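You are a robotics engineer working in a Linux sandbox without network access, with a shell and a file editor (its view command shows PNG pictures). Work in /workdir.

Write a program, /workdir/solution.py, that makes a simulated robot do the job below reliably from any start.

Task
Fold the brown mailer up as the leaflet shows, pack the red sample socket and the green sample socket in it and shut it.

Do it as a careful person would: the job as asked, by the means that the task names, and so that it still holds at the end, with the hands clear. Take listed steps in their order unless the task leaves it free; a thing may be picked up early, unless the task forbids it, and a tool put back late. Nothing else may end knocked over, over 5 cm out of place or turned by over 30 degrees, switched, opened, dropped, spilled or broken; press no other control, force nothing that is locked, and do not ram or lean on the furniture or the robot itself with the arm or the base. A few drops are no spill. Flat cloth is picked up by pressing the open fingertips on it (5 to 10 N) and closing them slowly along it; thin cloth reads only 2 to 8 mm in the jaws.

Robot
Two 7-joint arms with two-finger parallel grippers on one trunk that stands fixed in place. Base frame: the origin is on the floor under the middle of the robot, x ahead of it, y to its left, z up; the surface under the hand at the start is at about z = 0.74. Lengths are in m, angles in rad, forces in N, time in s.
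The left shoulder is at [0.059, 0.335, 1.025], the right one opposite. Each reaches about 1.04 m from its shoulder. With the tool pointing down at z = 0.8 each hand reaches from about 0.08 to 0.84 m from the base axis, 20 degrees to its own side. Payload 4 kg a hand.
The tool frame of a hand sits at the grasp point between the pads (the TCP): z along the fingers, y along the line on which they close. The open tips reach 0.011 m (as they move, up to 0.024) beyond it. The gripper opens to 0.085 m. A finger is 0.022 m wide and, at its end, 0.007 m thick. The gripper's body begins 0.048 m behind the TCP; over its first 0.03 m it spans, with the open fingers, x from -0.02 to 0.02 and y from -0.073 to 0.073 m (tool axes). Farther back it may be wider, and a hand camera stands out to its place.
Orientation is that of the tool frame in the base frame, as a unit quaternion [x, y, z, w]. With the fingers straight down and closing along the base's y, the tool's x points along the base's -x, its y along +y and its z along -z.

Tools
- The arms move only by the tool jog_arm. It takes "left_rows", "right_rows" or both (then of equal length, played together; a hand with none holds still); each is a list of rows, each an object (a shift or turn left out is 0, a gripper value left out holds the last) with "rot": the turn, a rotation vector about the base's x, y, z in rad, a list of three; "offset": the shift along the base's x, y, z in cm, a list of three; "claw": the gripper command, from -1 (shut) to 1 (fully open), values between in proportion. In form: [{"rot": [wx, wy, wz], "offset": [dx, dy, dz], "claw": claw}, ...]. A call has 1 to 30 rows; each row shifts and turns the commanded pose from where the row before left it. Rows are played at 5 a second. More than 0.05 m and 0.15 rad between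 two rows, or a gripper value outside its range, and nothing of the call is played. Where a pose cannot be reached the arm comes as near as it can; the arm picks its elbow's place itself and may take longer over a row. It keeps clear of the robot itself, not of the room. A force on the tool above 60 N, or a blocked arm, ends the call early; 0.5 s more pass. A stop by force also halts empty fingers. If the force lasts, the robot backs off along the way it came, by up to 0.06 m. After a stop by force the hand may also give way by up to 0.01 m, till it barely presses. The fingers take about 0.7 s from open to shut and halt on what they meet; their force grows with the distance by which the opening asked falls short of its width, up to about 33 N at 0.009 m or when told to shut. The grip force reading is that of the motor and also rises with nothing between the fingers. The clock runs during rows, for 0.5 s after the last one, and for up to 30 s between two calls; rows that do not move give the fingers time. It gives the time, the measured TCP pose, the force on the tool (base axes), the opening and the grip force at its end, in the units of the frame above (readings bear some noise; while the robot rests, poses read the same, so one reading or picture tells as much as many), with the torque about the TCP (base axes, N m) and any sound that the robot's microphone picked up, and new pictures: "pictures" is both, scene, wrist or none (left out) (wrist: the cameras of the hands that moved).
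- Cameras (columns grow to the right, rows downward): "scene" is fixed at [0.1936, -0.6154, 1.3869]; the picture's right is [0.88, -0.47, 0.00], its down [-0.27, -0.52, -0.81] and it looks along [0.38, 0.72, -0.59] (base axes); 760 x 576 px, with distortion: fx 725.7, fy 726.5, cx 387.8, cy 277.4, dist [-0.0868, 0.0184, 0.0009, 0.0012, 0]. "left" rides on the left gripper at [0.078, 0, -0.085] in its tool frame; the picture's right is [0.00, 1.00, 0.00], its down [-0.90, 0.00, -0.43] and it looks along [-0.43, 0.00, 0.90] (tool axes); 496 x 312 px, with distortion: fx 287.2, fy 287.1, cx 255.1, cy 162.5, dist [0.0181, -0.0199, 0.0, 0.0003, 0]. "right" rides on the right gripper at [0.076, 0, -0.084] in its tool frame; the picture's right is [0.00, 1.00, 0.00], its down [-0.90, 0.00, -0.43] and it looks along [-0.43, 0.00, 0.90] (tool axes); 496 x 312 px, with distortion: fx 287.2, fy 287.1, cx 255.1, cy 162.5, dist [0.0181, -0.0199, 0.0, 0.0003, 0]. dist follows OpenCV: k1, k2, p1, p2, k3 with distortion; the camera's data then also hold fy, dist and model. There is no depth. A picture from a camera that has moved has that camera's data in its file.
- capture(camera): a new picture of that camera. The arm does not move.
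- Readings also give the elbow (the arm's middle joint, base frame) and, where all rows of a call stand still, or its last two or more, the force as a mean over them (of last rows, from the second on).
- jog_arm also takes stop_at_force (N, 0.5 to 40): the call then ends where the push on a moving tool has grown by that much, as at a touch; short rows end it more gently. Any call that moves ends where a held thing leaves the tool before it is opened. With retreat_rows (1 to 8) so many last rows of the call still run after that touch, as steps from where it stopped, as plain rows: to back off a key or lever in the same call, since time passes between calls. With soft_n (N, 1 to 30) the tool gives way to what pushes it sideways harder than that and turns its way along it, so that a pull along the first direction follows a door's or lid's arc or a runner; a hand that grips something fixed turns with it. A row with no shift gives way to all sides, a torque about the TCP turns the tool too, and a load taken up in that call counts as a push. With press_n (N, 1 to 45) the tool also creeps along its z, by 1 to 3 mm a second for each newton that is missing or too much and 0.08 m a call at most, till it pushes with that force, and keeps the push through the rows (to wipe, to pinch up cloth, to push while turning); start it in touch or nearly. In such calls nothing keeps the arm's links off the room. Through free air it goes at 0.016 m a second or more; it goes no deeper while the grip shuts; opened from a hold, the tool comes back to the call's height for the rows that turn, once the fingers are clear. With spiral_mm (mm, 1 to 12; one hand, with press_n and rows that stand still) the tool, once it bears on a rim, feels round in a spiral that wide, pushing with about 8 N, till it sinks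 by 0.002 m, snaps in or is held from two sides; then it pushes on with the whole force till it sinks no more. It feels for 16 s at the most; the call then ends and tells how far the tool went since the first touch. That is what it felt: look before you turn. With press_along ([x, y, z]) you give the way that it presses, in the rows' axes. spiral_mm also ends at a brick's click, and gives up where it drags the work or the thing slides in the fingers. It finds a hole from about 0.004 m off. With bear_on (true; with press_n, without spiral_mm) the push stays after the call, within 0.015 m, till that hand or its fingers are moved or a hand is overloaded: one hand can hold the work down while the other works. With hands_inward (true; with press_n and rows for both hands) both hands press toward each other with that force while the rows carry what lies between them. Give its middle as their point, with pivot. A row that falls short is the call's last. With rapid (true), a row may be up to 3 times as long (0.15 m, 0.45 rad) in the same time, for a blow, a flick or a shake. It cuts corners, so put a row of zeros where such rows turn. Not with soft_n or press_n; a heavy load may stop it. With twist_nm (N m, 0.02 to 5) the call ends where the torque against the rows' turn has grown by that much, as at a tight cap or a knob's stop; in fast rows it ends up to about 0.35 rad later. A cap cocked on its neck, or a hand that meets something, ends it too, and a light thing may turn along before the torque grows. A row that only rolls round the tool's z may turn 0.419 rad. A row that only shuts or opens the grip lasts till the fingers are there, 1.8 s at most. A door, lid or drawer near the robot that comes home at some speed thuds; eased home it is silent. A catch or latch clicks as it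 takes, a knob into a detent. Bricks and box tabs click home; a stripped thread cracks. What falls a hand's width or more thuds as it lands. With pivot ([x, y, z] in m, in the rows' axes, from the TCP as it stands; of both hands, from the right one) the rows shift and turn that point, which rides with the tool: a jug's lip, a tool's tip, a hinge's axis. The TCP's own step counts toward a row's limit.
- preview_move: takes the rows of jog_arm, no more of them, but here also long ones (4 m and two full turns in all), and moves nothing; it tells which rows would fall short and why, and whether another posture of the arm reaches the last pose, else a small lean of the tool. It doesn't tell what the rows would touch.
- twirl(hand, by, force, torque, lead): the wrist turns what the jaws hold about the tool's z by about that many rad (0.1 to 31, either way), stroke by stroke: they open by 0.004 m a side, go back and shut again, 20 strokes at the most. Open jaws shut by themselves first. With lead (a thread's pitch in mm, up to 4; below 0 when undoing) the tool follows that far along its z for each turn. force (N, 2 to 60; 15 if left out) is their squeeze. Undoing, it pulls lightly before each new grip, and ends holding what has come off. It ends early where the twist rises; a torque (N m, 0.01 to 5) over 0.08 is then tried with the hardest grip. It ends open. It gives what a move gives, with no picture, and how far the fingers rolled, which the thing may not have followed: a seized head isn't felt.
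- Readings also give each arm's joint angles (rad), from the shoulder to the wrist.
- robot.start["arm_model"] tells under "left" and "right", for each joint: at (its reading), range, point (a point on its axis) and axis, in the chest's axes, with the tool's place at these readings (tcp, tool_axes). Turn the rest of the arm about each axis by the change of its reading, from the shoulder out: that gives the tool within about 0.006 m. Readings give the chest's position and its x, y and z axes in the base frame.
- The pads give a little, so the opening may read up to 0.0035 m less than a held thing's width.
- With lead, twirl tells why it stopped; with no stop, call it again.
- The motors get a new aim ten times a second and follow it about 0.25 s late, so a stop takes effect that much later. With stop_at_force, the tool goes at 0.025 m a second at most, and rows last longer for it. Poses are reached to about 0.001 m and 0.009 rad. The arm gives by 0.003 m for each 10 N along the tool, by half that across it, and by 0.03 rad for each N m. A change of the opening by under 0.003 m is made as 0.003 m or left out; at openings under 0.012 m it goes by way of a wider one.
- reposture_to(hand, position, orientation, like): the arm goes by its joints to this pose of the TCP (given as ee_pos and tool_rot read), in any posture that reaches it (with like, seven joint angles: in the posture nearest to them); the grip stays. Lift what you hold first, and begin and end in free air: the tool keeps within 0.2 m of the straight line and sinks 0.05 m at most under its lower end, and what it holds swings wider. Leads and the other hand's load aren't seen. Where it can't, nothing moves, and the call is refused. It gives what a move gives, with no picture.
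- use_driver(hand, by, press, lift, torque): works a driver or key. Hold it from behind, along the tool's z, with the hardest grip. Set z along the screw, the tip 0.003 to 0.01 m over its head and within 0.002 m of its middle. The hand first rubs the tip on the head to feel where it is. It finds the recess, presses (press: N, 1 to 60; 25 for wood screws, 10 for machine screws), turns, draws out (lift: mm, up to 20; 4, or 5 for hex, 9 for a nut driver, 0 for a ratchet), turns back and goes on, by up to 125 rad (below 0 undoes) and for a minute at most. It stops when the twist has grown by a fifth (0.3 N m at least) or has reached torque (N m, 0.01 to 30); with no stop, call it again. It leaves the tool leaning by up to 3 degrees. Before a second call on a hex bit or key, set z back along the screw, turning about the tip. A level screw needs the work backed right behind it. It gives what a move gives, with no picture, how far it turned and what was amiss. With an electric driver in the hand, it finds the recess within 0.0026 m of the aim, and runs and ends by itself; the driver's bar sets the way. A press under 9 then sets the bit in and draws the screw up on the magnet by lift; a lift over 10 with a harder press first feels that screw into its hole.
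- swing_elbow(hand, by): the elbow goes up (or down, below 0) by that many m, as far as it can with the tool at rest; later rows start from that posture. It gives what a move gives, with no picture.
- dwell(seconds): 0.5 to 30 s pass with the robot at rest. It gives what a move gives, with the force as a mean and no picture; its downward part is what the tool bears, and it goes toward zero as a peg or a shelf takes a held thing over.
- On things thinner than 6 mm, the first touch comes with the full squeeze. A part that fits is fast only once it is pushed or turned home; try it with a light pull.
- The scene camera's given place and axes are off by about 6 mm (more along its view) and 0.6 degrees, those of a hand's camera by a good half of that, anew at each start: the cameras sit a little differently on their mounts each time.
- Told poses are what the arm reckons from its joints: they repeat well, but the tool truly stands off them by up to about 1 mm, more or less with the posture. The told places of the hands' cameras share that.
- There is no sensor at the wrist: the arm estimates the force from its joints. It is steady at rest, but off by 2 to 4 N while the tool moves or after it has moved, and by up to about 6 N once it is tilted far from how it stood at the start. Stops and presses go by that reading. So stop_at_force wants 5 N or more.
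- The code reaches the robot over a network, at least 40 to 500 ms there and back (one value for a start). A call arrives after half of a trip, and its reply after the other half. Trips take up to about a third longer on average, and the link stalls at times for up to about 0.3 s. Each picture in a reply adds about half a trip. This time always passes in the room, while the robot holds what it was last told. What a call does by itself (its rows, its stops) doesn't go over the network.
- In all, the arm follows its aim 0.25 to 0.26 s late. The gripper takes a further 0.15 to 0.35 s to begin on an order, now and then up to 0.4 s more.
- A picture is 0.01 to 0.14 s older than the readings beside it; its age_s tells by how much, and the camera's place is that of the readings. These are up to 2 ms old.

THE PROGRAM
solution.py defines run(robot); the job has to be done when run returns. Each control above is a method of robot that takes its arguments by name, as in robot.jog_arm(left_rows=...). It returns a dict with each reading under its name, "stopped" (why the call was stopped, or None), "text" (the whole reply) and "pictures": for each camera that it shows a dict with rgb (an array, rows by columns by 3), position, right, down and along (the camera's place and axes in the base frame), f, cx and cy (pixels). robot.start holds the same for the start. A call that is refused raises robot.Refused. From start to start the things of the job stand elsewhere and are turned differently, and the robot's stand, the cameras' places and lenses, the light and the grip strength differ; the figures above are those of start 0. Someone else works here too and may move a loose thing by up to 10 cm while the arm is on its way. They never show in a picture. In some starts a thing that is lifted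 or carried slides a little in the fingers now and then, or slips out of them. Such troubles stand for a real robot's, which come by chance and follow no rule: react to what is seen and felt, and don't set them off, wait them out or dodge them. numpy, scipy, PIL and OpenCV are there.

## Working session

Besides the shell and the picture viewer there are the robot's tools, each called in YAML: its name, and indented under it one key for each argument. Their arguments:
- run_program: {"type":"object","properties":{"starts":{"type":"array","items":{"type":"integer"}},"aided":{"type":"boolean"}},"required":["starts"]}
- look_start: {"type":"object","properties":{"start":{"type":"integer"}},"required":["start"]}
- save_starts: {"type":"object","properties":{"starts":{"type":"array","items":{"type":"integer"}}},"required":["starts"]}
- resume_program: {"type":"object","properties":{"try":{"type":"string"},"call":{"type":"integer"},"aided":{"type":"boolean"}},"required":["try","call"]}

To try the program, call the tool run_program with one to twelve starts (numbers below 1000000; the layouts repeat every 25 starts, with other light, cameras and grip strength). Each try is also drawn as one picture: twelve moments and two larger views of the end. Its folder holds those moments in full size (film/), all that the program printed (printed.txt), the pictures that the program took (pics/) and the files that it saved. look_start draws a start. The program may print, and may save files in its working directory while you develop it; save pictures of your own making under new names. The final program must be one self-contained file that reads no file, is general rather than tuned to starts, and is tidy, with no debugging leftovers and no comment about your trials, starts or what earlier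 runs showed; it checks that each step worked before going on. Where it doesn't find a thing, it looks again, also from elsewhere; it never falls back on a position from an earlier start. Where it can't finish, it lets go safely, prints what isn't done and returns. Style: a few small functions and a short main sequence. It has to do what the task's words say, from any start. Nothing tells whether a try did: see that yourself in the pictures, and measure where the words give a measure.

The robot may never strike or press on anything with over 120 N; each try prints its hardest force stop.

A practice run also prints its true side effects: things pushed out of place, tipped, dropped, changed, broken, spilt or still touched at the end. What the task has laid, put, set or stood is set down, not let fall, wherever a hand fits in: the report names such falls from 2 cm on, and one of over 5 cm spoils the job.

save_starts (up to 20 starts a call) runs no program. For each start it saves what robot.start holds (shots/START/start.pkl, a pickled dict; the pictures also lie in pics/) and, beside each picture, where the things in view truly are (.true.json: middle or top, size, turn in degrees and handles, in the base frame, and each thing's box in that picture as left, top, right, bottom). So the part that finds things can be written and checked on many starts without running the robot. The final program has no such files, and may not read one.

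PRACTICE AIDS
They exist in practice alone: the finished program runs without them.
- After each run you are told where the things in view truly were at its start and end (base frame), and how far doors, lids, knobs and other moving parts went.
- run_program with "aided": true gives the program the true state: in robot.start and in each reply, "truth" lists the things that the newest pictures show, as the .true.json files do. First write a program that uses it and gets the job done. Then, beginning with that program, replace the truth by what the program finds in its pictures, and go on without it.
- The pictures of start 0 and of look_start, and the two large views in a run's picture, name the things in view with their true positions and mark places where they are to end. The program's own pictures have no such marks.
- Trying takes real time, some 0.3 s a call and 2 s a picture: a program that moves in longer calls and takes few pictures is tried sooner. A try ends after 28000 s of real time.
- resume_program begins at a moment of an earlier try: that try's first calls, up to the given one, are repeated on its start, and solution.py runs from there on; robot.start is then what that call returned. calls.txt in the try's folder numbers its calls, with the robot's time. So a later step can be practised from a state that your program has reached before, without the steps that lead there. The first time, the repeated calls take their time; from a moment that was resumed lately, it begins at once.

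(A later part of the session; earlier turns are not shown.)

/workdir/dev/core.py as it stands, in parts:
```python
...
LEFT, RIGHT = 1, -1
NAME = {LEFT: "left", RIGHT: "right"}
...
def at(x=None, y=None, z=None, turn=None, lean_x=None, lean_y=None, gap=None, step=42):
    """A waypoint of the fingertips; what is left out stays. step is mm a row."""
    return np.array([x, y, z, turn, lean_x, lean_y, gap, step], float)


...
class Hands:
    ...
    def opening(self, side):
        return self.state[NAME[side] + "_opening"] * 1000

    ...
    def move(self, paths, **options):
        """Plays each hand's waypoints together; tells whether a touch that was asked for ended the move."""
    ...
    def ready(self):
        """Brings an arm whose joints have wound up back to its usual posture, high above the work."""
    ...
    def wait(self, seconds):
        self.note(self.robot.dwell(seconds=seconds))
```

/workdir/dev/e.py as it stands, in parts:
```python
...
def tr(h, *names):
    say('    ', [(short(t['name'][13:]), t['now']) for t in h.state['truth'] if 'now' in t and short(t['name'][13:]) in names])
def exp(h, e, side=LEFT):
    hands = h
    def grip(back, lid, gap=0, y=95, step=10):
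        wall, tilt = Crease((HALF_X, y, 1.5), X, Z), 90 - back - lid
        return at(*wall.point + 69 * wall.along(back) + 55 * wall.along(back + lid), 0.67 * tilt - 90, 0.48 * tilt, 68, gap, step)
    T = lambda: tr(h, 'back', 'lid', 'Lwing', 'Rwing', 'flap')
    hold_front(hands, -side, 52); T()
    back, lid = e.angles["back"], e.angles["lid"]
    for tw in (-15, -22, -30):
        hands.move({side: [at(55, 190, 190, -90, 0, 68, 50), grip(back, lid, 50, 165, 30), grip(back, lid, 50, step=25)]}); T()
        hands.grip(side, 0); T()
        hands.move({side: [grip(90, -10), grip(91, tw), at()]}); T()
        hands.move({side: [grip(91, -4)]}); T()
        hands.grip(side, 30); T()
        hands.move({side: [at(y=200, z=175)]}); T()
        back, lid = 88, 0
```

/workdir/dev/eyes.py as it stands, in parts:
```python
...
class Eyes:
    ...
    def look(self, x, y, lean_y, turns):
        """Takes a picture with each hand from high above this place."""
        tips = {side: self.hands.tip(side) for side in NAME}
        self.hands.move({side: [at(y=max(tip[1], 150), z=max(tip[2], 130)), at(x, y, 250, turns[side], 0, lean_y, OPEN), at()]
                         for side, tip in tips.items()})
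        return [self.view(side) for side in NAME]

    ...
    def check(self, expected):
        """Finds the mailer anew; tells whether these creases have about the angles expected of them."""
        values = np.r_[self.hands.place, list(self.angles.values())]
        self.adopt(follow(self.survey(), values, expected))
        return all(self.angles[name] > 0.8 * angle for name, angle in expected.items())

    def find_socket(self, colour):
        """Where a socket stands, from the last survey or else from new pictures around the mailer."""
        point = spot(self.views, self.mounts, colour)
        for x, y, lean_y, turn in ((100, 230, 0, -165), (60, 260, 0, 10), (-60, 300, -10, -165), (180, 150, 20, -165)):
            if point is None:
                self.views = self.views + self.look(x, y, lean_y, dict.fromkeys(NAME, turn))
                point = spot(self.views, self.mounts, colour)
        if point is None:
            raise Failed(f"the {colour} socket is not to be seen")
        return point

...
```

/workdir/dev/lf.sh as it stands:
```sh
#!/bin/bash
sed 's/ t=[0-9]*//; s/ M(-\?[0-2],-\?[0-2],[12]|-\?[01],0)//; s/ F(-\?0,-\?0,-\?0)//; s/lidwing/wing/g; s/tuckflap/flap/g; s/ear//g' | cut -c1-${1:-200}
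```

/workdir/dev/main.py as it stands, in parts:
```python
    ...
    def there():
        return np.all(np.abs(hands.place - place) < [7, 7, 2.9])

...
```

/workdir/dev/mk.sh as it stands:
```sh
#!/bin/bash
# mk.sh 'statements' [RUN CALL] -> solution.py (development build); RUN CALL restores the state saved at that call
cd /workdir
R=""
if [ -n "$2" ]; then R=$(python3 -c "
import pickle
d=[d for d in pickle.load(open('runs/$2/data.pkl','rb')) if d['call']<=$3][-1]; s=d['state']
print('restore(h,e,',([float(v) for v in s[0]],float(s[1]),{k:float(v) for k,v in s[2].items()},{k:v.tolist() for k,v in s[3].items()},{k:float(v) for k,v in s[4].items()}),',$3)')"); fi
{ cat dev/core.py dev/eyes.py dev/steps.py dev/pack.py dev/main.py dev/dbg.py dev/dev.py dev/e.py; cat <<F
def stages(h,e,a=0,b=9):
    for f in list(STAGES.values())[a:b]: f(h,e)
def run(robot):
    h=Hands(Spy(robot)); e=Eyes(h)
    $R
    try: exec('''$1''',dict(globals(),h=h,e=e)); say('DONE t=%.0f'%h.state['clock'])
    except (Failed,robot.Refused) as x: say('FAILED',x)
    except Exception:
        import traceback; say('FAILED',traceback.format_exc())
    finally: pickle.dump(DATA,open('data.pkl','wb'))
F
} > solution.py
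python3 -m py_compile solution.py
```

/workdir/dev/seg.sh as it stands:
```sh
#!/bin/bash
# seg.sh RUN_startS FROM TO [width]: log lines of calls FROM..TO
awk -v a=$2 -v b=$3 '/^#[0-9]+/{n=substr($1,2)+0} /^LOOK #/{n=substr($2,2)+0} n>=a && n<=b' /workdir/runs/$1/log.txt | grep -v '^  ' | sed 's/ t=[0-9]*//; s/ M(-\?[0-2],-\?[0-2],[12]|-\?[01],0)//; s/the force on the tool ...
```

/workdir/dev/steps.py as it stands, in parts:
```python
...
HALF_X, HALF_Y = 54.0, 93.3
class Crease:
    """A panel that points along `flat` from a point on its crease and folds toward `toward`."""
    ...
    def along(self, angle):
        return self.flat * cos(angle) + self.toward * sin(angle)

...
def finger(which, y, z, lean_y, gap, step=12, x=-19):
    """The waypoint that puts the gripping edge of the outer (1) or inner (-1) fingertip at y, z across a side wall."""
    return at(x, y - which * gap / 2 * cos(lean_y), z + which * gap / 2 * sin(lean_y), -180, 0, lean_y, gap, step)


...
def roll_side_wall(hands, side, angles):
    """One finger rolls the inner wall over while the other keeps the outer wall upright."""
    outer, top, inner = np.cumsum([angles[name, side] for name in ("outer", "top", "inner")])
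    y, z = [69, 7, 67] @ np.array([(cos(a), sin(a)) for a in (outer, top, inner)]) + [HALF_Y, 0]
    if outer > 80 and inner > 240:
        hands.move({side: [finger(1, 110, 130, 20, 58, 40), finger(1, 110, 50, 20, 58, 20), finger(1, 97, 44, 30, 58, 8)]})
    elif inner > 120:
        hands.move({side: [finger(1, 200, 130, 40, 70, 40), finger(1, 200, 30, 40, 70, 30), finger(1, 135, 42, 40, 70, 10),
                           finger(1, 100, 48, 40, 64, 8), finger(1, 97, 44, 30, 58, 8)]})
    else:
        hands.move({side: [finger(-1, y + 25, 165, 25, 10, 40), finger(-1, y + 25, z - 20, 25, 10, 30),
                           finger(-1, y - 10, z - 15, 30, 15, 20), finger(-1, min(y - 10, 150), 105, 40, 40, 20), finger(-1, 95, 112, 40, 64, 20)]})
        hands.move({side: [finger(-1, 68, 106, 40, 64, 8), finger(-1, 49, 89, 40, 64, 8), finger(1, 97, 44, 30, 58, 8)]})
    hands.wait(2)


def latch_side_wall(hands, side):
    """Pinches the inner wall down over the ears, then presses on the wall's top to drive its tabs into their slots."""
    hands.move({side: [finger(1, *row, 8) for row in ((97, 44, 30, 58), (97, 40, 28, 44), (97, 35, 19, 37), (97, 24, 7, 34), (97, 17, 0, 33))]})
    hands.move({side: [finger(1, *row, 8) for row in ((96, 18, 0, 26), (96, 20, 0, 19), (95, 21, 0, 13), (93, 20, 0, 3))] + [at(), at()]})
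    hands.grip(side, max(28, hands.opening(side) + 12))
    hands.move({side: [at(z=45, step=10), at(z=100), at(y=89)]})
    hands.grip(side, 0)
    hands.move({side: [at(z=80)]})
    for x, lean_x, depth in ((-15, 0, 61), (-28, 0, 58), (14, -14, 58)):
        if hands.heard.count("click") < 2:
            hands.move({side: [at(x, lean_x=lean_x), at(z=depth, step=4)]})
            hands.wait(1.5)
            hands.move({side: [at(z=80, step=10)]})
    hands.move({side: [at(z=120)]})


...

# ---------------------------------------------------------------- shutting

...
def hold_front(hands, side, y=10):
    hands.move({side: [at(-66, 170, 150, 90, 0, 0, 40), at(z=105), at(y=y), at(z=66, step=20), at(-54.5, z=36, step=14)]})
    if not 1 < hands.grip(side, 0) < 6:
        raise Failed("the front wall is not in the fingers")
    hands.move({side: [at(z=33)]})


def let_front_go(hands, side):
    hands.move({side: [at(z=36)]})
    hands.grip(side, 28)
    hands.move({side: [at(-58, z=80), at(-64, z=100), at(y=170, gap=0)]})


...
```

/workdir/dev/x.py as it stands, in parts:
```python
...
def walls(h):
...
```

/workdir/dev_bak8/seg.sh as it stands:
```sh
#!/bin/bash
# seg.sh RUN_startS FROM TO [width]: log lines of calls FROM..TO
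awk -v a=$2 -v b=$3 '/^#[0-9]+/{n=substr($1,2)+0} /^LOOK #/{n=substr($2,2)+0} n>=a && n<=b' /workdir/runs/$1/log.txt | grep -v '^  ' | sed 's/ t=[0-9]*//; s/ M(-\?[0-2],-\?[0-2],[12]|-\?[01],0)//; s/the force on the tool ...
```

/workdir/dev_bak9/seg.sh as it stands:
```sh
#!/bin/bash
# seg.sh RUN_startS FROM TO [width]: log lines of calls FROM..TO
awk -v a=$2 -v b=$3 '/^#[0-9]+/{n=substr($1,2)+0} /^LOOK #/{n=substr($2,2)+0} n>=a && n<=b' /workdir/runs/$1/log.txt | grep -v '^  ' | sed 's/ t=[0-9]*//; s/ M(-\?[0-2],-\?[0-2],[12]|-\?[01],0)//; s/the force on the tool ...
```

```bash
cd /workdir
rm -rf dev_bak10; cp -r dev dev_bak10
for s in 193 184 181; do echo == $s; n=$(grep -E "^LOOK.*raise L" runs/048_start$s/log.txt | tail -1 | sed 's/LOOK #\([0-9]*\).*/\1/'); dev/seg.sh 048_start$s $n $((n+24)) 190; done
```

```text
== 193
LOOK #220 raise L (353,88,6) e(0,-0,-0.4) Louter=39/? Linner=3/10 [82,82,8]
#221  l(-10,150,340) F(0,0,-0) j-120,75,-20 
#223  l(-10,191,359) F(2,1,2) j-38,86,141 
#224  r(-12,151,340) F(1,2,2) j-106,78,94 
NOTE reposture [-108, 2, -103, 120, -20, 62, -1] [-28, 47, -98, 107, 41, 65, 92]
#227 front r(-56,53,36) F(0,-0,1) j-8,36,-147 Louter=38 
#228 grip0 r(-56,53,34) F(1,-1,2) j-8,36,-147 o2.9 back=81 front=90 
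#229 front r(-56,52,34) F(1,-1,3) j-8,36,-147 o2.9 
#230 e_back_w l(64,95,124) F(-0,1,-0) j-23,55,163 Router=36 
#231 grip0 l(63,92,123) F(-1,-0,-0) j-23,55,163 o3.2 
#232 e_back_w l(51,94,126) F(1,-4,-2) j-24,54,164 o2.9 M(-2,1,2|1,1) back=88 Lwing=-1 lid=1 Rfe=86 
#233 grip30 l(51,96,126) F(1,-1,-0) j-24,54,164 back=86 
#234 e_back_w l(51,201,176) F(1,-2,-0) j-18,73,155 
#235 side_wal l(-19,119,91) F(1,2,1) j-71,20,146 Lbe=89 Lfe=89 Linner=14 Louter=85 Lwalltop=5 
#236 side_wal l(-20,72,59) F(1,1,2) j-55,9,133 back=84 Linner=24 Louter=90 Lwalltop=66 
#237 wait Lwalltop=68 
#238 _side_wa l(-19,80,17) F(-0,0,2) j-21,22,111 Linner=67 Lwalltop=90 
#239 _side_wa l(-19,90,20) F(-0,-4,3) j-22,22,112 o9.3 Linner=110 Lwalltop=70 
#240 grip28 l(-20,91,21) F(0,-0,1) j-22,22,112 
#241 _side_wa l(-19,90,100) F(0,1,1) j-36,39,123 
#242 grip0 l(-19,90,100) F(0,1,1) j-36,39,123 
#243 _side_wa l(-19,89,80) F(0,1,2) j-33,35,120 
#244 _side_wa l(-15,88,73) F(-5,3,37) j-32,33,119 
== 184
LOOK #167 raise L (455,112,2) e(-0,-0,0.5) mis0.006 Lfe=93/85 Louter=37/? [82,82,4]
#169 front r(-56,52,37) F(1,-1,2) j-14,46,-148 
#170 grip0 r(-56,52,35) F(1,-0,2) j-14,46,-148 o2.9 back=81 front=90 
#171 front r(-56,52,35) F(1,1,3) j-14,46,-148 o2.9 
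#172 e_back_w l(69,96,124) F(1,1,-2) j-61,53,105 Louter=38 
#173 grip0 l(68,92,123) F(-0,-1,-2) j-61,53,105 o2.9 
#174 e_back_w l(50,94,126) F(2,-3,-3) j-63,48,109 o2.9 M(-3,0,2|0,1) back=90 lid=-1 Router=36 
#175 grip30 l(50,95,126) F(2,-2,-3) j-63,48,109 back=86 
#176 e_back_w l(50,200,176) F(0,-1,-2) j-64,67,108 
#177 side_wal l(-19,120,92) F(0,2,1) j-77,42,150 back=83 Lbe=89 Lfe=89 Linner=12 Louter=86 Lwalltop=5 
#178 side_wal l(-19,72,59) F(2,-0,2) j-66,31,137 Linner=22 Louter=90 Lwalltop=69 
#179 wait Linner=20 Lwalltop=71 
#180 _side_wa l(-19,81,17) F(1,-0,3) j-45,41,112 Linner=75 Lwalltop=84 
#181 _side_wa l(-19,91,20) F(1,-5,-0) j-45,42,114 o9.1 Linner=110 Lwalltop=70 
#182 grip28 l(-19,92,21) F(1,-0,0) j-45,42,114 
#183 _side_wa l(-19,90,101) F(1,1,-0) j-55,53,122 
#184 grip0 l(-19,89,100) F(1,0,0) j-55,53,122 
#185 _side_wa l(-20,89,79) F(2,-1,1) j-52,50,120 
#186 _side_wa l(-15,88,73) F(-6,1,33) j-52,49,120 
#187 wait 
#188 _side_wa l(-15,89,79) F(1,-2,0) j-52,50,120 
#189 _side_wa l(-27,88,73) F(-5,5,41) j-52,48,118 
#190 wait 
#191 _side_wa l(-28,89,79) F(-0,-0,-1) j-52,49,119 
== 181
LOOK #192 raise L (482,61,9) e(1,0,-0.9) mis0.009 Louter=38/? Rinner=1/8 [80,79,-1]
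#194 front r(-54,52,36) F(-3,-2,-0) j-14,44,-133 
#195 grip0 r(-54,52,34) F(-3,-1,-1) j-14,44,-133 o2.8 front=90 
#196 front r(-53,52,34) F(-2,-2,-0) j-14,44,-133 o2.8 
#197 e_back_w l(79,94,123) F(-2,-0,2) j-54,45,106 Lwing=79 Louter=37 
#198 grip0 l(79,91,122) F(-1,-1,2) j-54,45,106 back=69 
#199 e_back_w l(51,95,126) F(-0,-1,4) j-60,33,117 back=84 Lwing=70 
#200 grip30 l(51,96,126) F(-0,-1,4) j-60,33,117 back=88 Router=35 
#201 e_back_w l(51,200,175) F(-1,-2,1) j-59,51,116 Lwing=60 
#202 side_wal l(-18,119,92) F(-0,2,3) j-65,22,150 M(2,-3,1|-0,0) back=81 Lfe=-48 Linner=19 Lwing=94 Louter=80 Lwalltop=11 
#203 side_wal l(-19,72,59) F(-0,-1,4) j-52,17,139 back=69 Lfe=-57 Linner=21 Lwing=63 Louter=85 Lwalltop=73 
#204 wait 
#205 _side_wa l(-18,79,18) F(1,-1,4) j-26,38,119 Lbe=89 Lfe=-68 Linner=103 Louter=89 Lwalltop=54 
#206 _side_wa l(-18,91,19) F(1,-4,-1) j-26,38,120 o9.1 M(1,2,2|-0,1) Lfe=-73 Linner=123 Lwalltop=56 
#207 grip28 l(-18,87,22) F(0,-8,3) j-27,37,120 M(1,3,1|-0,0) Lfe=-68 Linner=117 Lwalltop=44 
#208 _side_wa l(-19,89,100) F(2,0,0) j-32,50,124 Lbe=85 Lfe=-38 Linner=66 Louter=50 Lwalltop=38 
#209 grip0 l(-18,88,100) F(2,0,1) j-32,50,124 
#210 _side_wa l(-19,89,79) F(1,-2,2) j-32,46,123 Linner=70 Lwalltop=42 
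#211 _side_wa l(-15,83,73) F(-3,-2,26) j-31,45,123 Lbe=94 Linner=75 Louter=53 
#212 wait 
#213 _side_wa l(-15,88,80) F(2,-1,1) j-32,46,123 Lbe=88 Linner=70 Louter=50 
#214 _side_wa l(-28,82,73) F(-3,-2,34) j-32,43,121 Lbe=99 Linner=74 Louter=54 
#215 wait Lbe=101 
#216 _side_wa l(-28,89,78) F(1,-1,2) j-31,45,123 Lbe=91 Linner=70 Louter=50 
```

```bash
cd /workdir && for s in 178 188 193 194 197 198 176 177 180 181 184 185; do echo -n "$s: "; awk '/^LOOK.*crease_back/{c=1} c&&/^LOOK.*pack/{exit} c&&/^#/{o=""; for(i=3;i<=NF;i++) if ($i ~ /^back=/) o=o" "$2":"substr($i,6); if ($2=="_side_wa" && $3 ~ /,1[5-9]\)$/) for(i=3;i<=NF;i++) if ($i ~ /walltop=/) o=o" TOP"substr($i,10); if ($0 ~ /click/) o=o" CLICK"; printf "%s", o} c&&/^LOOK/{printf " |%s", $3}' runs/048_start$s/log.txt | cut -c1-520; echo; done
```

```text
178:  |crease_back grip0:86 |slide_box ears:83 |ears ears:86 ears:82 |ears |raise |raise grip0:80 e_back_w:90 grip30:87 CLICK |lock e_back_w:90 CLICK |lock

188:  |crease_back grip0:87 |slide_box ears:82 |ears ears:86 ears:83 |ears |raise |raise e_back_w:89 _side_wa:87 CLICK |lock e_back_w:89 CLICK |lock

193:  |crease_back grip0:85 _box:83 |slide_box ears:86 ears:82 |ears ears:86 ears:84 |ears |raise |raise grip0:81 e_back_w:88 grip30:86 side_wal:84 |lock grip0:82 e_back_w:89 grip30:87 _side_wa:84 |lock e_back_w:81 grip0:83 e_back_w:90 grip30:86 side_wal:83 |lock e_back_w:89 grip30:87 _side_wa:83 |lock

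194:  |crease_back grip0:85 |slide_box ears:82 |ears ears:86 ears:81 |ears |raise |raise e_back_w:90 grip30:87 CLICK |lock e_back_w:89 CLICK |lock

197:  |crease_back grip0:86 |slide_box ears:83 |ears ears:87 ears:84 |ears |raise |raise grip0:82 e_back_w:90 grip30:87 side_wal:85 CLICK |lock front:88 CLICK |lock

198:  |crease_back grip0:85 _box:83 |slide_box ears:87 ears:82 |ears ears:87 ears:83 |ears |raise |raise e_back_w:81 e_back_w:89 grip30:87 CLICK |lock e_back_w:90 CLICK |lock

176:  |crease_back grip0:86 |slide_box ears:83 |ears ears:86 ears:83 |ears |raise |raise grip0:81 e_back_w:90 grip30:87 wait:85 CLICK |lock front:88 CLICK |lock

177:  |crease_back grip0:85 |slide_box ears:82 |ears ears:86 ears:82 |ears |raise |raise e_back_w:80 grip0:83 e_back_w:90 grip30:87 grip28:85 CLICK |lock front:88 CLICK |lock

180:  |crease_back grip0:86 |slide_box ears:80 |ears ears:87 ears:83 |ears |raise |raise grip0:81 e_back_w:90 grip30:87 CLICK |lock e_back_w:89 CLICK |lock

181:  |crease_back ears:78 ears:75 |ears |ears |ears ears:86 ears:84 |ears _side_wa:81 |raise _side_wa:78 |raise grip0:69 e_back_w:84 grip30:88 side_wal:81 side_wal:69 |lock e_back_w:71 e_back_w:85 grip30:88 e_back_w:86 side_wal:81 |lock e_back_w:79 grip0:70 e_back_w:81 grip30:86 _side_wa:84 ront_go:82 |lock e_back_w:78 grip0:72 e_back_w:82 grip30:87 side_wal:85 grip28:82 |lock

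184:  |crease_back grip0:85 |slide_box ears:88 ears:82 |ears ears:88 ears:84 |ears |raise |raise grip0:81 e_back_w:90 grip30:86 side_wal:83 |lock e_back_w:80 grip0:83 e_back_w:91 grip30:87 side_wal:82 |lock e_back_w:80 e_back_w:90 grip30:86 side_wal:84 |lock e_back_w:81 e_back_w:90 grip30:86 side_wal:84 |lock

185:  |crease_back t=205:86 ears:82 |ears ears:87 ears:81 |ears |raise |raise e_back_w:89 grip30:87 CLICK |lock e_back_w:90 CLICK |lock
```

```bash
cd /workdir && dev/seg.sh 048_start193 244 275 170; dev/seg.sh 048_start184 191 215 170;  dev/seg.sh 048_start181 60 170 170 | grep -v "wait $"
```

```text
#244 _side_wa l(-15,88,73) F(-5,3,37) j-32,33,119 
#245 wait 
#246 _side_wa l(-16,89,80) F(-0,1,1) j-34,35,120 
#247 _side_wa l(-28,89,73) F(-5,6,44) j-33,32,117 
#248 wait 
#249 _side_wa l(-28,89,80) F(0,0,0) j-34,34,118 
#250 _side_wa l(14,87,75) F(-2,6,52) j-12,20,96 
#251 wait 
#252 _side_wa l(14,89,79) F(2,0,0) j-14,22,98 
#253 _side_wa l(14,89,120) F(2,1,-0) j-23,30,110 
#254 ront_go r(-57,52,37) F(-0,1,-1) j-8,36,-148 o2.9 M(-2,-1,4|0,1) 
#255 grip28 r(-56,53,37) F(-1,1,0) j-8,36,-147 
#256 ront_go r(-66,171,101) F(1,1,3) j-8,39,-133 
#257  l(-10,151,249) F(-0,1,0) j-14,62,175 r(-10,150,250) F(2,1,2) j-28,54,-27 
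#260  l(-10,150,249) F(1,1,0) j-15,62,-0 r(-10,150,250) F(-1,-0,4) j-67,52,129 
LOOK #262 lock L (352,86,6) e(-0,-1,-0.1) back=82/? Lwalltop=83/70 Linner=88/109 [90,82,3]
#264 front r(-55,52,36) F(1,2,2) j-4,36,-144 
#265 grip0 r(-55,52,34) F(1,2,2) j-4,35,-144 o2.9 Lfe=86 Linner=65 
#266 front r(-55,52,34) F(0,3,8) j-4,35,-144 o2.9 
#267 e_back_w l(68,95,124) F(1,-1,1) j-24,56,155 Lbe=85 Louter=51 Lwalltop=46 
#268 grip0 l(67,92,123) F(0,-2,1) j-24,56,155 o2.9 back=82 
#269 e_back_w l(51,94,126) F(1,-2,-2) j-27,52,164 o2.9 M(-2,2,2|1,1) back=89 
#270 grip30 l(50,96,126) F(1,-1,-0) j-26,52,164 back=87 
#271 e_back_w l(50,201,175) F(0,-3,0) j-20,72,154 
#272 side_wal l(-18,73,60) F(-0,5,6) j-52,8,149 o62.4 Lbe=103 Lfe=89 Linner=56 Louter=61 Lwalltop=60 
#273 wait Lfe=87 
#274 _side_wa l(-17,82,30) F(0,6,23) j-13,22,123 o65.9 Lbe=88 
#275 _side_wa l(-17,88,31) F(1,-5,10) j-14,21,124 o64.6 Lbe=85 Linner=66 Louter=56 Lwalltop=51 
#191 _side_wa l(-28,89,79) F(-0,-0,-1) j-52,49,119 
#192 _side_wa l(14,83,75) F(-8,-0,41) j-42,33,102 Lbe=98 Lfe=87 Linner=72 Louter=59 Lwalltop=44 
#193 wait Lbe=100 
#194 _side_wa l(14,89,78) F(-1,-0,1) j-43,35,104 Lbe=86 Linner=70 Louter=54 
#195 _side_wa l(14,89,119) F(0,-1,-1) j-49,40,112 Linner=65 Louter=51 
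#196 ront_go r(-56,53,37) F(1,-0,0) j-14,46,-148 o2.9 M(-2,-2,3|-1,1) 
#197 grip28 r(-56,53,37) F(1,-0,0) j-14,46,-148 front=85 Lfe=85 
#198 ront_go r(-66,170,101) F(0,-1,-0) j-17,47,-139 
#199  l(-9,150,250) F(0,-0,-1) j-75,63,144 r(-10,150,250) F(0,-1,-1) j-49,57,-46 
#202  l(-11,150,250) F(0,-1,0) j-28,64,-4 r(-11,151,249) F(0,0,0) j-94,73,92 
LOOK #204 lock L NOT (453,110,2) e(0,-0,0.6) back=82/? Lbe=80/? Louter=51/51 Lwalltop=60/44 Linner=48/65 Rwalltop=9/1 [85,82,3]
#206 front r(-52,52,36) F(1,0,0) j-13,46,-147 
#207 grip0 r(-53,52,35) F(1,-1,2) j-13,46,-147 o2.9 front=90 
#208 front r(-53,52,35) F(1,-0,4) j-13,46,-147 o2.9 
#209 e_back_w l(70,95,125) F(-1,1,-2) j-56,54,110 back=80 
#210 grip0 l(70,92,123) F(-2,-0,-1) j-56,54,110 o2.9 back=83 
#211 e_back_w l(51,95,125) F(2,-1,-2) j-58,48,115 o2.9 back=91 
#212 grip30 l(51,95,125) F(1,-1,-2) j-58,48,115 back=87 
#213 e_back_w l(50,200,176) F(1,-0,-2) j-59,67,113 
#215 side_wal l(-19,72,59) F(-1,-0,-0) j-65,31,137 back=82 Lbe=88 Lfe=89 Louter=85 
#60 wait back=148 front=77 Lbe=-28 lid=5 Rbe=-28 
#61 e_back_w l(130,199,240) F(-0,-1,1) j-52,77,133 back=88 Rbe=-12 
#62 e_back_w r(-0,196,120) F(-2,-1,1) j-67,56,123 lid=10 
#63  l(-10,151,250) F(1,-1,1) j-68,58,136 r(-10,150,250) F(1,-2,-2) j-76,66,121 Lbe=-12 
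#66  l(-10,151,250) F(1,-2,1) j-25,59,-15 r(-10,150,250) F(0,-1,1) j-28,62,-23 
LOOK #68 crease_back L (470,51,5) e(1,-0,-0.8) mis0.005 back=86/? [78,86,11]
#69  l(100,230,250) F(1,-1,2) j-55,80,131 r(100,229,249) F(0,-0,1) j-59,88,129 
#72 ears l(88,185,150) F(-0,0,2) j-78,57,161 
#74  r(-31,39,123) F(-0,-3,-0) j-7,47,-116 M(2,11,2|3,0) 
#75  r(-5,40,5) F(-5,2,17) j-8,33,-113 M(2,11,1|3,0) 
#76 down r(-5,40,5) F(-7,4,26) j-8,33,-113 M(2,11,1|3,0) 
#77 ears l(50,134,49) F(5,-0,3) j-67,21,152 M(1,11,1|4,0) Lbe=25 Lwing=16 
#78 ears l(24,61,10) F(-1,1,2) j-30,-19,141 M(1,11,1|4,0) back=78 Lbe=155 Lwing=72 
#79 wait M(1,11,1|4,0) 
#80 ears l(31,165,40) F(0,2,1) j-63,15,147 M(1,12,1|4,0) back=75 Lbe=91 Lwing=48 
#81 ears l(-89,125,38) F(1,3,4) j-50,33,117 M(8,6,1|3,0) front=83 Lfe=-58 
#82 ears l(-21,61,8) F(0,-1,2) j-60,25,139 M(8,6,1|3,0) front=81 Lfe=-27 Lwing=60 
#83 wait M(8,6,1|3,0) 
#84 ears l(-6,210,150) F(-2,-2,-0) j-79,55,151 M(8,6,1|3,0) 
#85 ears r(-30,40,120) F(3,-3,0) j-8,47,-117 M(6,8,1|3,0) 
#86  l(-10,150,250) F(0,1,-0) j-78,60,127 r(-11,150,250) F(2,-2,-1) j-34,61,-25 M(6,8,1|3,0) 
#89  l(-9,150,250) F(0,-0,2) j-31,59,-17 r(-10,150,250) F(1,-2,-2) j-80,68,117 M(6,8,1|3,0) 
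LOOK #91 ears L NOT (476,58,8) e(1,-1,-0.5) Lfe=-27/-27 Lbe=91/91 [81,76,7]
#92 ears l(88,185,151) F(1,-1,1) j-77,55,161 
#94  r(-30,40,125) F(1,-1,1) j-12,50,-117 
#95  r(-5,39,5) F(-3,3,18) j-12,35,-116 
#96 down r(-5,40,5) F(-6,5,26) j-11,35,-116 
#97 down r(-5,39,5) F(-7,6,29) j-11,35,-116 
#98 ears l(48,133,49) F(-1,-1,1) j-65,19,153 
#99 ears l(24,61,9) F(-2,2,1) j-30,-19,143 Lbe=149 
#101 ears l(32,165,40) F(-0,-1,1) j-62,13,148 Lbe=91 
#102 ears l(-88,124,37) F(0,1,2) j-47,31,119 front=83 Lfe=-55 
#103 ears l(-20,62,8) F(0,-1,2) j-58,24,140 Lfe=-27 
#105 ears l(-5,210,149) F(-0,-1,1) j-76,53,153 
#106 ears r(-29,40,120) F(1,-0,-2) j-13,48,-118 
#107  l(-9,150,250) F(-1,-0,2) j-76,59,128 r(-11,149,250) F(1,0,-1) j-40,63,-28 
#110  l(-10,150,250) F(0,-0,1) j-30,58,-17 r(-9,150,250) F(-1,-2,0) j-87,74,114 
LOOK #112 ears L NOT (477,58,8) e(1,-1,-0.2) mis0.007 Lfe=-19/-27 Lbe=90/91 [82,76,8]
#113 ears l(88,184,151) F(-1,-2,3) j-78,55,160 
#115  r(-31,40,123) F(1,-3,-1) j-17,49,-120 
#116  r(-5,40,5) F(-5,0,16) j-15,36,-119 
#117 down r(-5,40,5) F(-9,2,27) j-15,36,-119 
#118 ears l(48,133,49) F(-0,-0,1) j-66,19,151 
#119 ears l(25,62,9) F(-2,2,2) j-29,-19,140 Lbe=149 
#121 ears l(32,165,39) F(1,-0,1) j-63,14,146 Lbe=91 
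#122 ears l(-88,124,37) F(1,2,0) j-50,32,116 Lfe=-55 
#123 ears l(-20,62,8) F(0,-0,3) j-60,24,138 Lfe=-28 
#125 ears l(-5,210,150) F(-0,-1,0) j-79,54,150 
#126 ears r(-30,40,120) F(0,-2,-1) j-17,49,-121 
#127  l(-10,149,250) F(0,-0,1) j-78,59,125 r(-9,150,250) F(1,-1,-1) j-47,64,-32 
#130  l(-9,150,249) F(-0,0,-1) j-31,58,-18 r(-11,150,249) F(-1,-2,-0) j-92,76,110 
LOOK #132 ears L (479,59,8) e(1,-0,-1.0) mis0.010 Lfe=93/-28 Lbe=90/91 [82,76,7]
#133 ears r(88,185,150) F(0,-2,-0) j-98,76,149 
#134  l(-31,41,125) F(2,-1,4) j-17,41,-123 
#135  l(-5,39,4) F(-1,1,21) j-14,24,-122 
#136 down l(-5,39,4) F(-3,3,29) j-14,24,-122 
#137 ears r(50,134,56) F(3,1,10) j-88,46,136 back=86 lid=6 Rbe=18 
#138 ears r(24,62,10) F(1,-1,-0) j-73,34,89 M(1,3,1|2,0) back=84 lid=-0 Rbe=140 
#139 wait M(1,3,1|2,0) 
#140 ears r(32,166,40) F(2,-3,-0) j-83,41,134 M(1,3,1|2,0) Rbe=81 
#141 ears r(-87,124,38) F(-1,0,-1) j-74,61,105 M(1,3,1|2,0) 
#142 ears r(-20,62,9) F(1,-1,-2) j-81,52,128 M(1,2,1|2,0) front=86 Rfe=146 
#143 wait M(1,2,1|2,0) 
#144 ears r(-4,209,150) F(-0,-3,-0) j-92,72,137 M(1,2,1|2,0) front=82 Rfe=84 
#145 ears l(-30,39,120) F(2,-1,2) j-17,41,-123 M(1,2,1|2,0) 
#146  l(-10,151,250) F(-0,-0,-0) j-44,58,-24 r(-10,150,249) F(2,-2,1) j-89,75,113 M(1,2,1|2,0) 
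#149  l(-11,151,250) F(1,0,2) j-91,65,111 r(-11,150,249) F(-1,-3,-0) j-43,64,-29 M(1,2,1|2,0) 
LOOK #151 ears R (481,61,9) e(1,-0,-0.9) mis0.017 Lfe=93/-28 Rfe=88/84 Rbe=82/81 [83,83,-1]
#153 _side_wa r(-2,203,16) F(-0,1,-0) j-71,64,118 
#155  l(-30,39,124) F(-1,1,2) j-23,41,-130 
#156  l(-5,40,4) F(-3,2,18) j-17,24,-128 
#157 down l(-5,40,4) F(-5,3,29) j-19,24,-131 
#158 _side_wa r(-2,193,5) F(-1,4,10) j-69,64,116 
#159 _side_wa r(-2,178,46) F(1,6,2) j-72,67,116 Rinner=23 Rwalltop=15 
#160 _side_wa r(-3,205,6) F(-1,-2,0) j-69,63,118 Rinner=7 Rwalltop=0 
#161 _side_wa r(-2,192,5) F(1,-1,0) j-69,63,116 
#162 _side_wa r(-2,73,151) F(-1,-1,-1) j-90,54,126 back=81 Rinner=14 Router=76 Rwalltop=7 
#164 _side_wa r(-3,200,165) F(-1,-3,-1) j-93,66,137 Rinner=8 Rwalltop=1 
#165 _side_wa l(-31,40,120) F(1,0,-1) j-22,40,-129 Router=39 
#166  l(-9,150,250) F(1,0,0) j-56,57,-31 r(-10,150,249) F(-2,-0,-1) j-89,77,113 
#169  l(-10,150,249) F(0,-2,2) j-102,72,98 r(-10,150,250) F(1,-1,-1) j-44,64,-29 
```

```bash
cd /workdir
python3 - <<'E'
p='dev/steps.py'; s=open(p).read()
a=s.index('    if outer > 80 and inner > 240:'); b=s.index('    elif inner > 120:')
s=s[:a]+'    if'+s[b+len('    elif'):]
a=s.index('def latch_side_wall'); b=s.index('# ---------------------------------------------------------------- shutting')
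s=s[:a]+'''def pinch_side_wall(hands, side):
    """Pinches the inner wall down over the ears, until its tabs catch."""
    hands.move({side: [finger(1, *row, 8) for row in ((97, 44, 30, 58), (97, 40, 28, 44), (97, 35, 19, 37), (97, 24, 7, 34), (97, 17, 0, 33))]})
    hands.move({side: [finger(1, *row, 8) for row in ((96, 18, 0, 26), (96, 20, 0, 19), (95, 21, 0, 13), (93, 20, 0, 3))] + [at(), at()]})
    hands.grip(side, max(28, hands.opening(side) + 12))
    hands.move({side: [at(z=45, step=10), at(z=110)]})


def seat_side_wall(hands, side, depth):
    """Presses on the wall's top to drive its tabs into their slots."""
    hands.move({side: [at(-15, 89, 110, -180, 0, 0)]})
    hands.grip(side, 0)
    hands.move({side: [at(z=80), at(z=depth, step=4)]})
    hands.wait(1.5)
    hands.move({side: [at(z=80, step=10), at(z=120)]})


TO_WING = [at(y=190, z=190), at(60, 190, 190, -90, 0, 68, 70)]


def lean_lid_back(hands, side, angles):
    """Takes a wing and tilts the lid back, so that the wings will not hang over the rising side walls."""
    def grip(back, lid, gap=0, y=95, step=10):
        wall, tilt = Crease((HALF_X, y, 1.5), X, Z), 90 - back - lid
        return at(*wall.point + 69 * wall.along(back) + 55 * wall.along(back + lid), 0.67 * tilt - 90, 0.48 * tilt, 68, gap, step)

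    hands.move({side: TO_WING + [grip(angles["back"], angles["lid"], 50, y, 25) for y in (165, 95)]})
    hands.grip(side, 0)
    hands.move({side: [grip(90, -8), grip(91, -18), at(), grip(87, -2)]})
    hands.grip(side, 30)
    hands.move({side: [at(y=170, z=160)]})


def push_back_wall(hands, side):
    """Pushes the back wall upright by a wing and lets it go slowly, so that it stays there."""
    hands.move({side: TO_WING + [at(y=165, z=125), at(y=95, step=25), at(12, step=8), at(), at(36, step=3), at(55, step=10)]})
    hands.move({side: [at(y=200, z=175), at(-15, turn=-180, lean_y=25)]})


def lock_side_wall(hands, side, angles):
    """The ears must not stand high under the wall's top, so the front and back walls are set upright first."""
    hold_front(hands, -side, 52)
    if angles["lid"] > 2:
        lean_lid_back(hands, side, angles)
    push_back_wall(hands, side)
    roll_side_wall(hands, side, angles)
    pinch_side_wall(hands, side)
    seat_side_wall(hands, side, 62)
    if hands.heard.count("click") < 2:
        push_back_wall(hands, side)
        seat_side_wall(hands, side, 59)
    let_front_go(hands, -side)


'''+s[b:]
open(p,'w').write(s)
p='dev/eyes.py'; s=open(p).read()
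s=s.replace('''                self.views = self.views + self.look(x, y, lean_y, dict.fromkeys(NAME, turn))
''','''                self.views = self.views + self.look(x, y, lean_y, dict.fromkeys(NAME, turn))
                self.hands.move(dict.fromkeys(NAME, [at(-10, 150, lean_y=20)]))
''')
open(p,'w').write(s)
p='dev/e.py'; s=open(p).read()
s=s[:s.index('def exp(')]+'''def fine(*names):
    global show
    old = show
    def show(h, *a, **k): old(h, *a, **k); tr(h, *names)
def exp(h, e, sides=(LEFT, RIGHT)):
    fine('back')
    for side in sides:
        upright = ["front", "back"] + [(name, side) for name in ("outer", "top", "inner", "front ear", "back ear")]
        h.heard = ""; h.ready(); lock_side_wall(h, side, e.angles); e.check(dict.fromkeys(upright, 88))
'''
open(p,'w').write(s)
E
KW=$(cat /tmp/kw.txt) python3 dev/loc.py 'up(h); lock_side_wall(h,LEFT,A()); push_back_wall(h,LEFT); seat_side_wall(h,LEFT,60)' raised | dev/lf.sh | sed 's/R.link~front:.//; s/R.knuckle~front:.//' | cut -c1-150; dev/mk.sh 'exp(h,e,[LEFT])' 048_start184 167
```

```text
#1  l(-10,150,250) r(-10,150,250) F(-0,0,0)  
#3 front r(-54,52,36)  
#5 front r(-55,52,34) F(-0,0,4) o3.0 front=90 Lfe=86   
#6 lid_back l(56,95,125)   
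#8 lid_back l(63,95,125) F(1,-0,-1) o2.9 M(-3,1,2|1,1) back=81 lid=3 Rfe=87    L.knuckle~Lwing:2 L.link~Lwing:2
#10 lid_back l(61,170,160) back=85 lid=9  L.link~Lwing:3 L.knuckle~Lwing:2  
#11 back_wal l(55,95,125)    L.link~Lwing:0 L.knuckle~Lwing:3
#12 back_wal l(-15,200,175)   
#13 side_wal l(-19,120,91) F(0,1,-0) Lbe=89 Lfe=89 Linner=16 Louter=85 Lwalltop=4  L.bplate>Linner:1N  
#14 side_wal l(-19,72,60) F(-0,1,3) Linner=27 Louter=90 Lwalltop=63   
#15 wait   
#16 _side_wa l(-19,79,18) F(-1,-2,2) Linner=55 Lwalltop=102    L~R:23 L.link~Louter:1 L.knuckle~Louter:3 L.link~Ltop:3 L.knuckle~Ltop:4 L.link~Lfront:
#17 _side_wa l(-19,91,20) F(0,-1,1) o9.5 Linner=90 Lwalltop=90  hd: click, click L.link~Lfront:6 L.link~Louter:1 L.link~Ltop:3 L.knuckle~Lfront:5   L~
#19 _side_wa l(-19,92,110)  L.link~Lfront:6 L.link~Louter:3 L.link~Ltop:4 L.knuckle~Lfront:5 L.knuckle~Louter:2 L.knuckle~Ltop:4 L.link~Linner:3 L.knu
#20 side_wal l(-15,89,110)    L.box~flap:5 L~R:29 bcoupler/box
#22 side_wal l(-11,88,72) F(6,-1,29)  L.box~flap:5   L~R:24 bcoupler/box
#23 wait    L~R:25 bcoupler/box
#24 side_wal l(-15,89,120)    L~R:24 L.box~flap:6 bcoupler/box
#25 ront_go r(-55,52,36) o3.0 M(-0,1,3|-0,1) Rfe=84  L.box~flap:6  
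#27 ront_go r(-64,170,100) front=87   L.box~flap:7 L~R:25 bcoupler/box
#29 back_wal l(55,95,125)  L.link~Lwing:0 L.knuckle~Lwing:3
#30 back_wal l(-15,200,175)  
#31 side_wal l(-15,89,110)  L.box~flap:4
#33 side_wal l(-6,88,72) F(15,-1,35) M(5,-0,1|-2,0)  L.box~flap:4
#34 wait M(6,-0,1|-2,0)  L.box~flap:4
#35 side_wal l(-15,89,120) M(1,-0,1|-2,0)  L.box~flap:6
```

resume_program:
  try: "048_start184"
  call: 167
  aided: true

```text
start 184: the program ran to its end; ended at 530 s after 42 calls; force stops 0; side effects: none; picture: runs/049_start184/film.png
truly, at the start (base frame, m): brown mailer middle [0.451, 0.112, 0.741], turned -105.0 degrees; red sample socket middle [0.618, 0.325, 0.768], turned 62.0 degrees; brown mailer inside top [0.455, 0.111, 0.743], turned -105.0 degrees; green sample socket middle [0.636, -0.136, 0.768], turned 4.0 degrees; socket lid middle [0.615, 0.327, 0.794], turned to -0.0 degrees (shut 0.0, open 115.0); blackened bulb middle [0.363, -0.495, 0.781], turned -90.0 degrees; scrap tray middle [0.478, -0.63, 0.757], turned -90.0 degrees; brown mailer left inner wall middle [0.505, 0.308, 0.741], turned to 0.0 degrees (shut 90.0, open 0.0); yellow plug middle [0.494, 0.442, 0.746], turned 90.0 degrees; brown mailer left wall top middle [0.495, 0.272, 0.741], turned to 0.0 degrees (shut 90.0, open 0.0); new bulb middle [0.363, -0.435, 0.781], turned -90.0 degrees; green plug middle [0.442, 0.442, 0.746], turned 90.0 degrees; brown mailer left outer wall middle [0.485, 0.236, 0.741], turned to -0.0 degrees (shut 90.0, open 0.0); bulb holder middle [0.363, -0.465, 0.75], turned -90.0 degrees; red plug middle [0.39, 0.442, 0.746], turned 90.0 degrees; brown mailer left back ear middle [0.565, 0.199, 0.741], turned to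 0.0 degrees (shut 90.0, open 0.0)
truly, at the end (base frame, m): brown mailer middle [0.452, 0.112, 0.741], turned -88.0 degrees; brown mailer inside top [0.456, 0.112, 0.743], turned -88.0 degrees; green sample socket middle [0.636, -0.136, 0.768], turned 4.0 degrees; brown mailer left lid wing middle [0.524, 0.222, 0.861], turned to 1.4 degrees (shut 90.0, open 0.0); brown mailer right lid wing middle [0.531, 0.007, 0.861], turned to 0.7 degrees (shut 90.0, open 0.0); brown mailer tuck flap middle [0.542, 0.115, 0.943], turned to 1.0 degrees (shut 90.0, open 0.0); brown mailer left inner wall middle [0.449, 0.218, 0.815], turned to 63.0 degrees (shut 90.0, open 0.0); brown mailer right inner wall middle [0.458, -0.068, 0.809], turned to 8.3 degrees (shut 90.0, open 0.0); brown mailer left wall top middle [0.448, 0.249, 0.798], turned to 42.7 degrees (shut 90.0, open 0.0); brown mailer right wall top middle [0.457, -0.041, 0.783], turned to 1.1 degrees (shut 90.0, open 0.0); brown mailer lid middle [0.528, 0.114, 0.861], turned to 0.7 degrees (shut 90.0, open 0.0); brown mailer left front ear middle [0.416, 0.203, 0.777], turned to 84.9 degrees (shut 90.0, open 0.0); brown mailer right front ear middle [0.422, 0.018, 0.777], turned to 83.7 degrees (shut 90.0, open 0.0); brown mailer left back ear middle [0.486, 0.205, 0.778], turned to 85.7 degrees (shut 90.0, open 0.0); brown mailer left outer wall middle [0.449, 0.227, 0.768], turned to 49.9 degrees (shut 90.0, open 0.0); brown mailer right back ear middle [0.492, 0.021, 0.778], turned to 85.9 degrees (shut 90.0, open 0.0)
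truly, parts that move: socket lid turns from 0 (shut) to 115 (open) degrees: -0 at the start, -0 to -0 on the way, -0 at the end; brown mailer left inner wall turns from 90 (shut) to 0 (open) degrees: 0 at the start, 0 to 110.7 on the way, 63 at the end; brown mailer left wall top turns from 90 (shut) to 0 (open) degrees: 0 at the start, -0.7 to 81.6 on the way, 42.7 at the end; brown mailer left outer wall turns from 90 (shut) to 0 (open) degrees: -0 at the start, -0 to 90 on the way, 49.9 at the end; brown mailer left back ear turns from 90 (shut) to 0 (open) degrees: 0 at the start, -28 to 147.3 on the way, 85.7 at the end; brown mailer left front ear turns from 90 (shut) to 0 (open) degrees: -0 at the start, -24 to 145.9 on the way, 84.9 at the end; brown mailer left lid wing turns from 90 (shut) to 0 (open) degrees: 0 at the start, -0.9 to 1.5 on the way, 1.4 at the end; brown mailer right inner wall turns from 90 (shut) to 0 (open) degrees: 0 at the start, 0 to 24.4 on the way, 8.3 at the end
```

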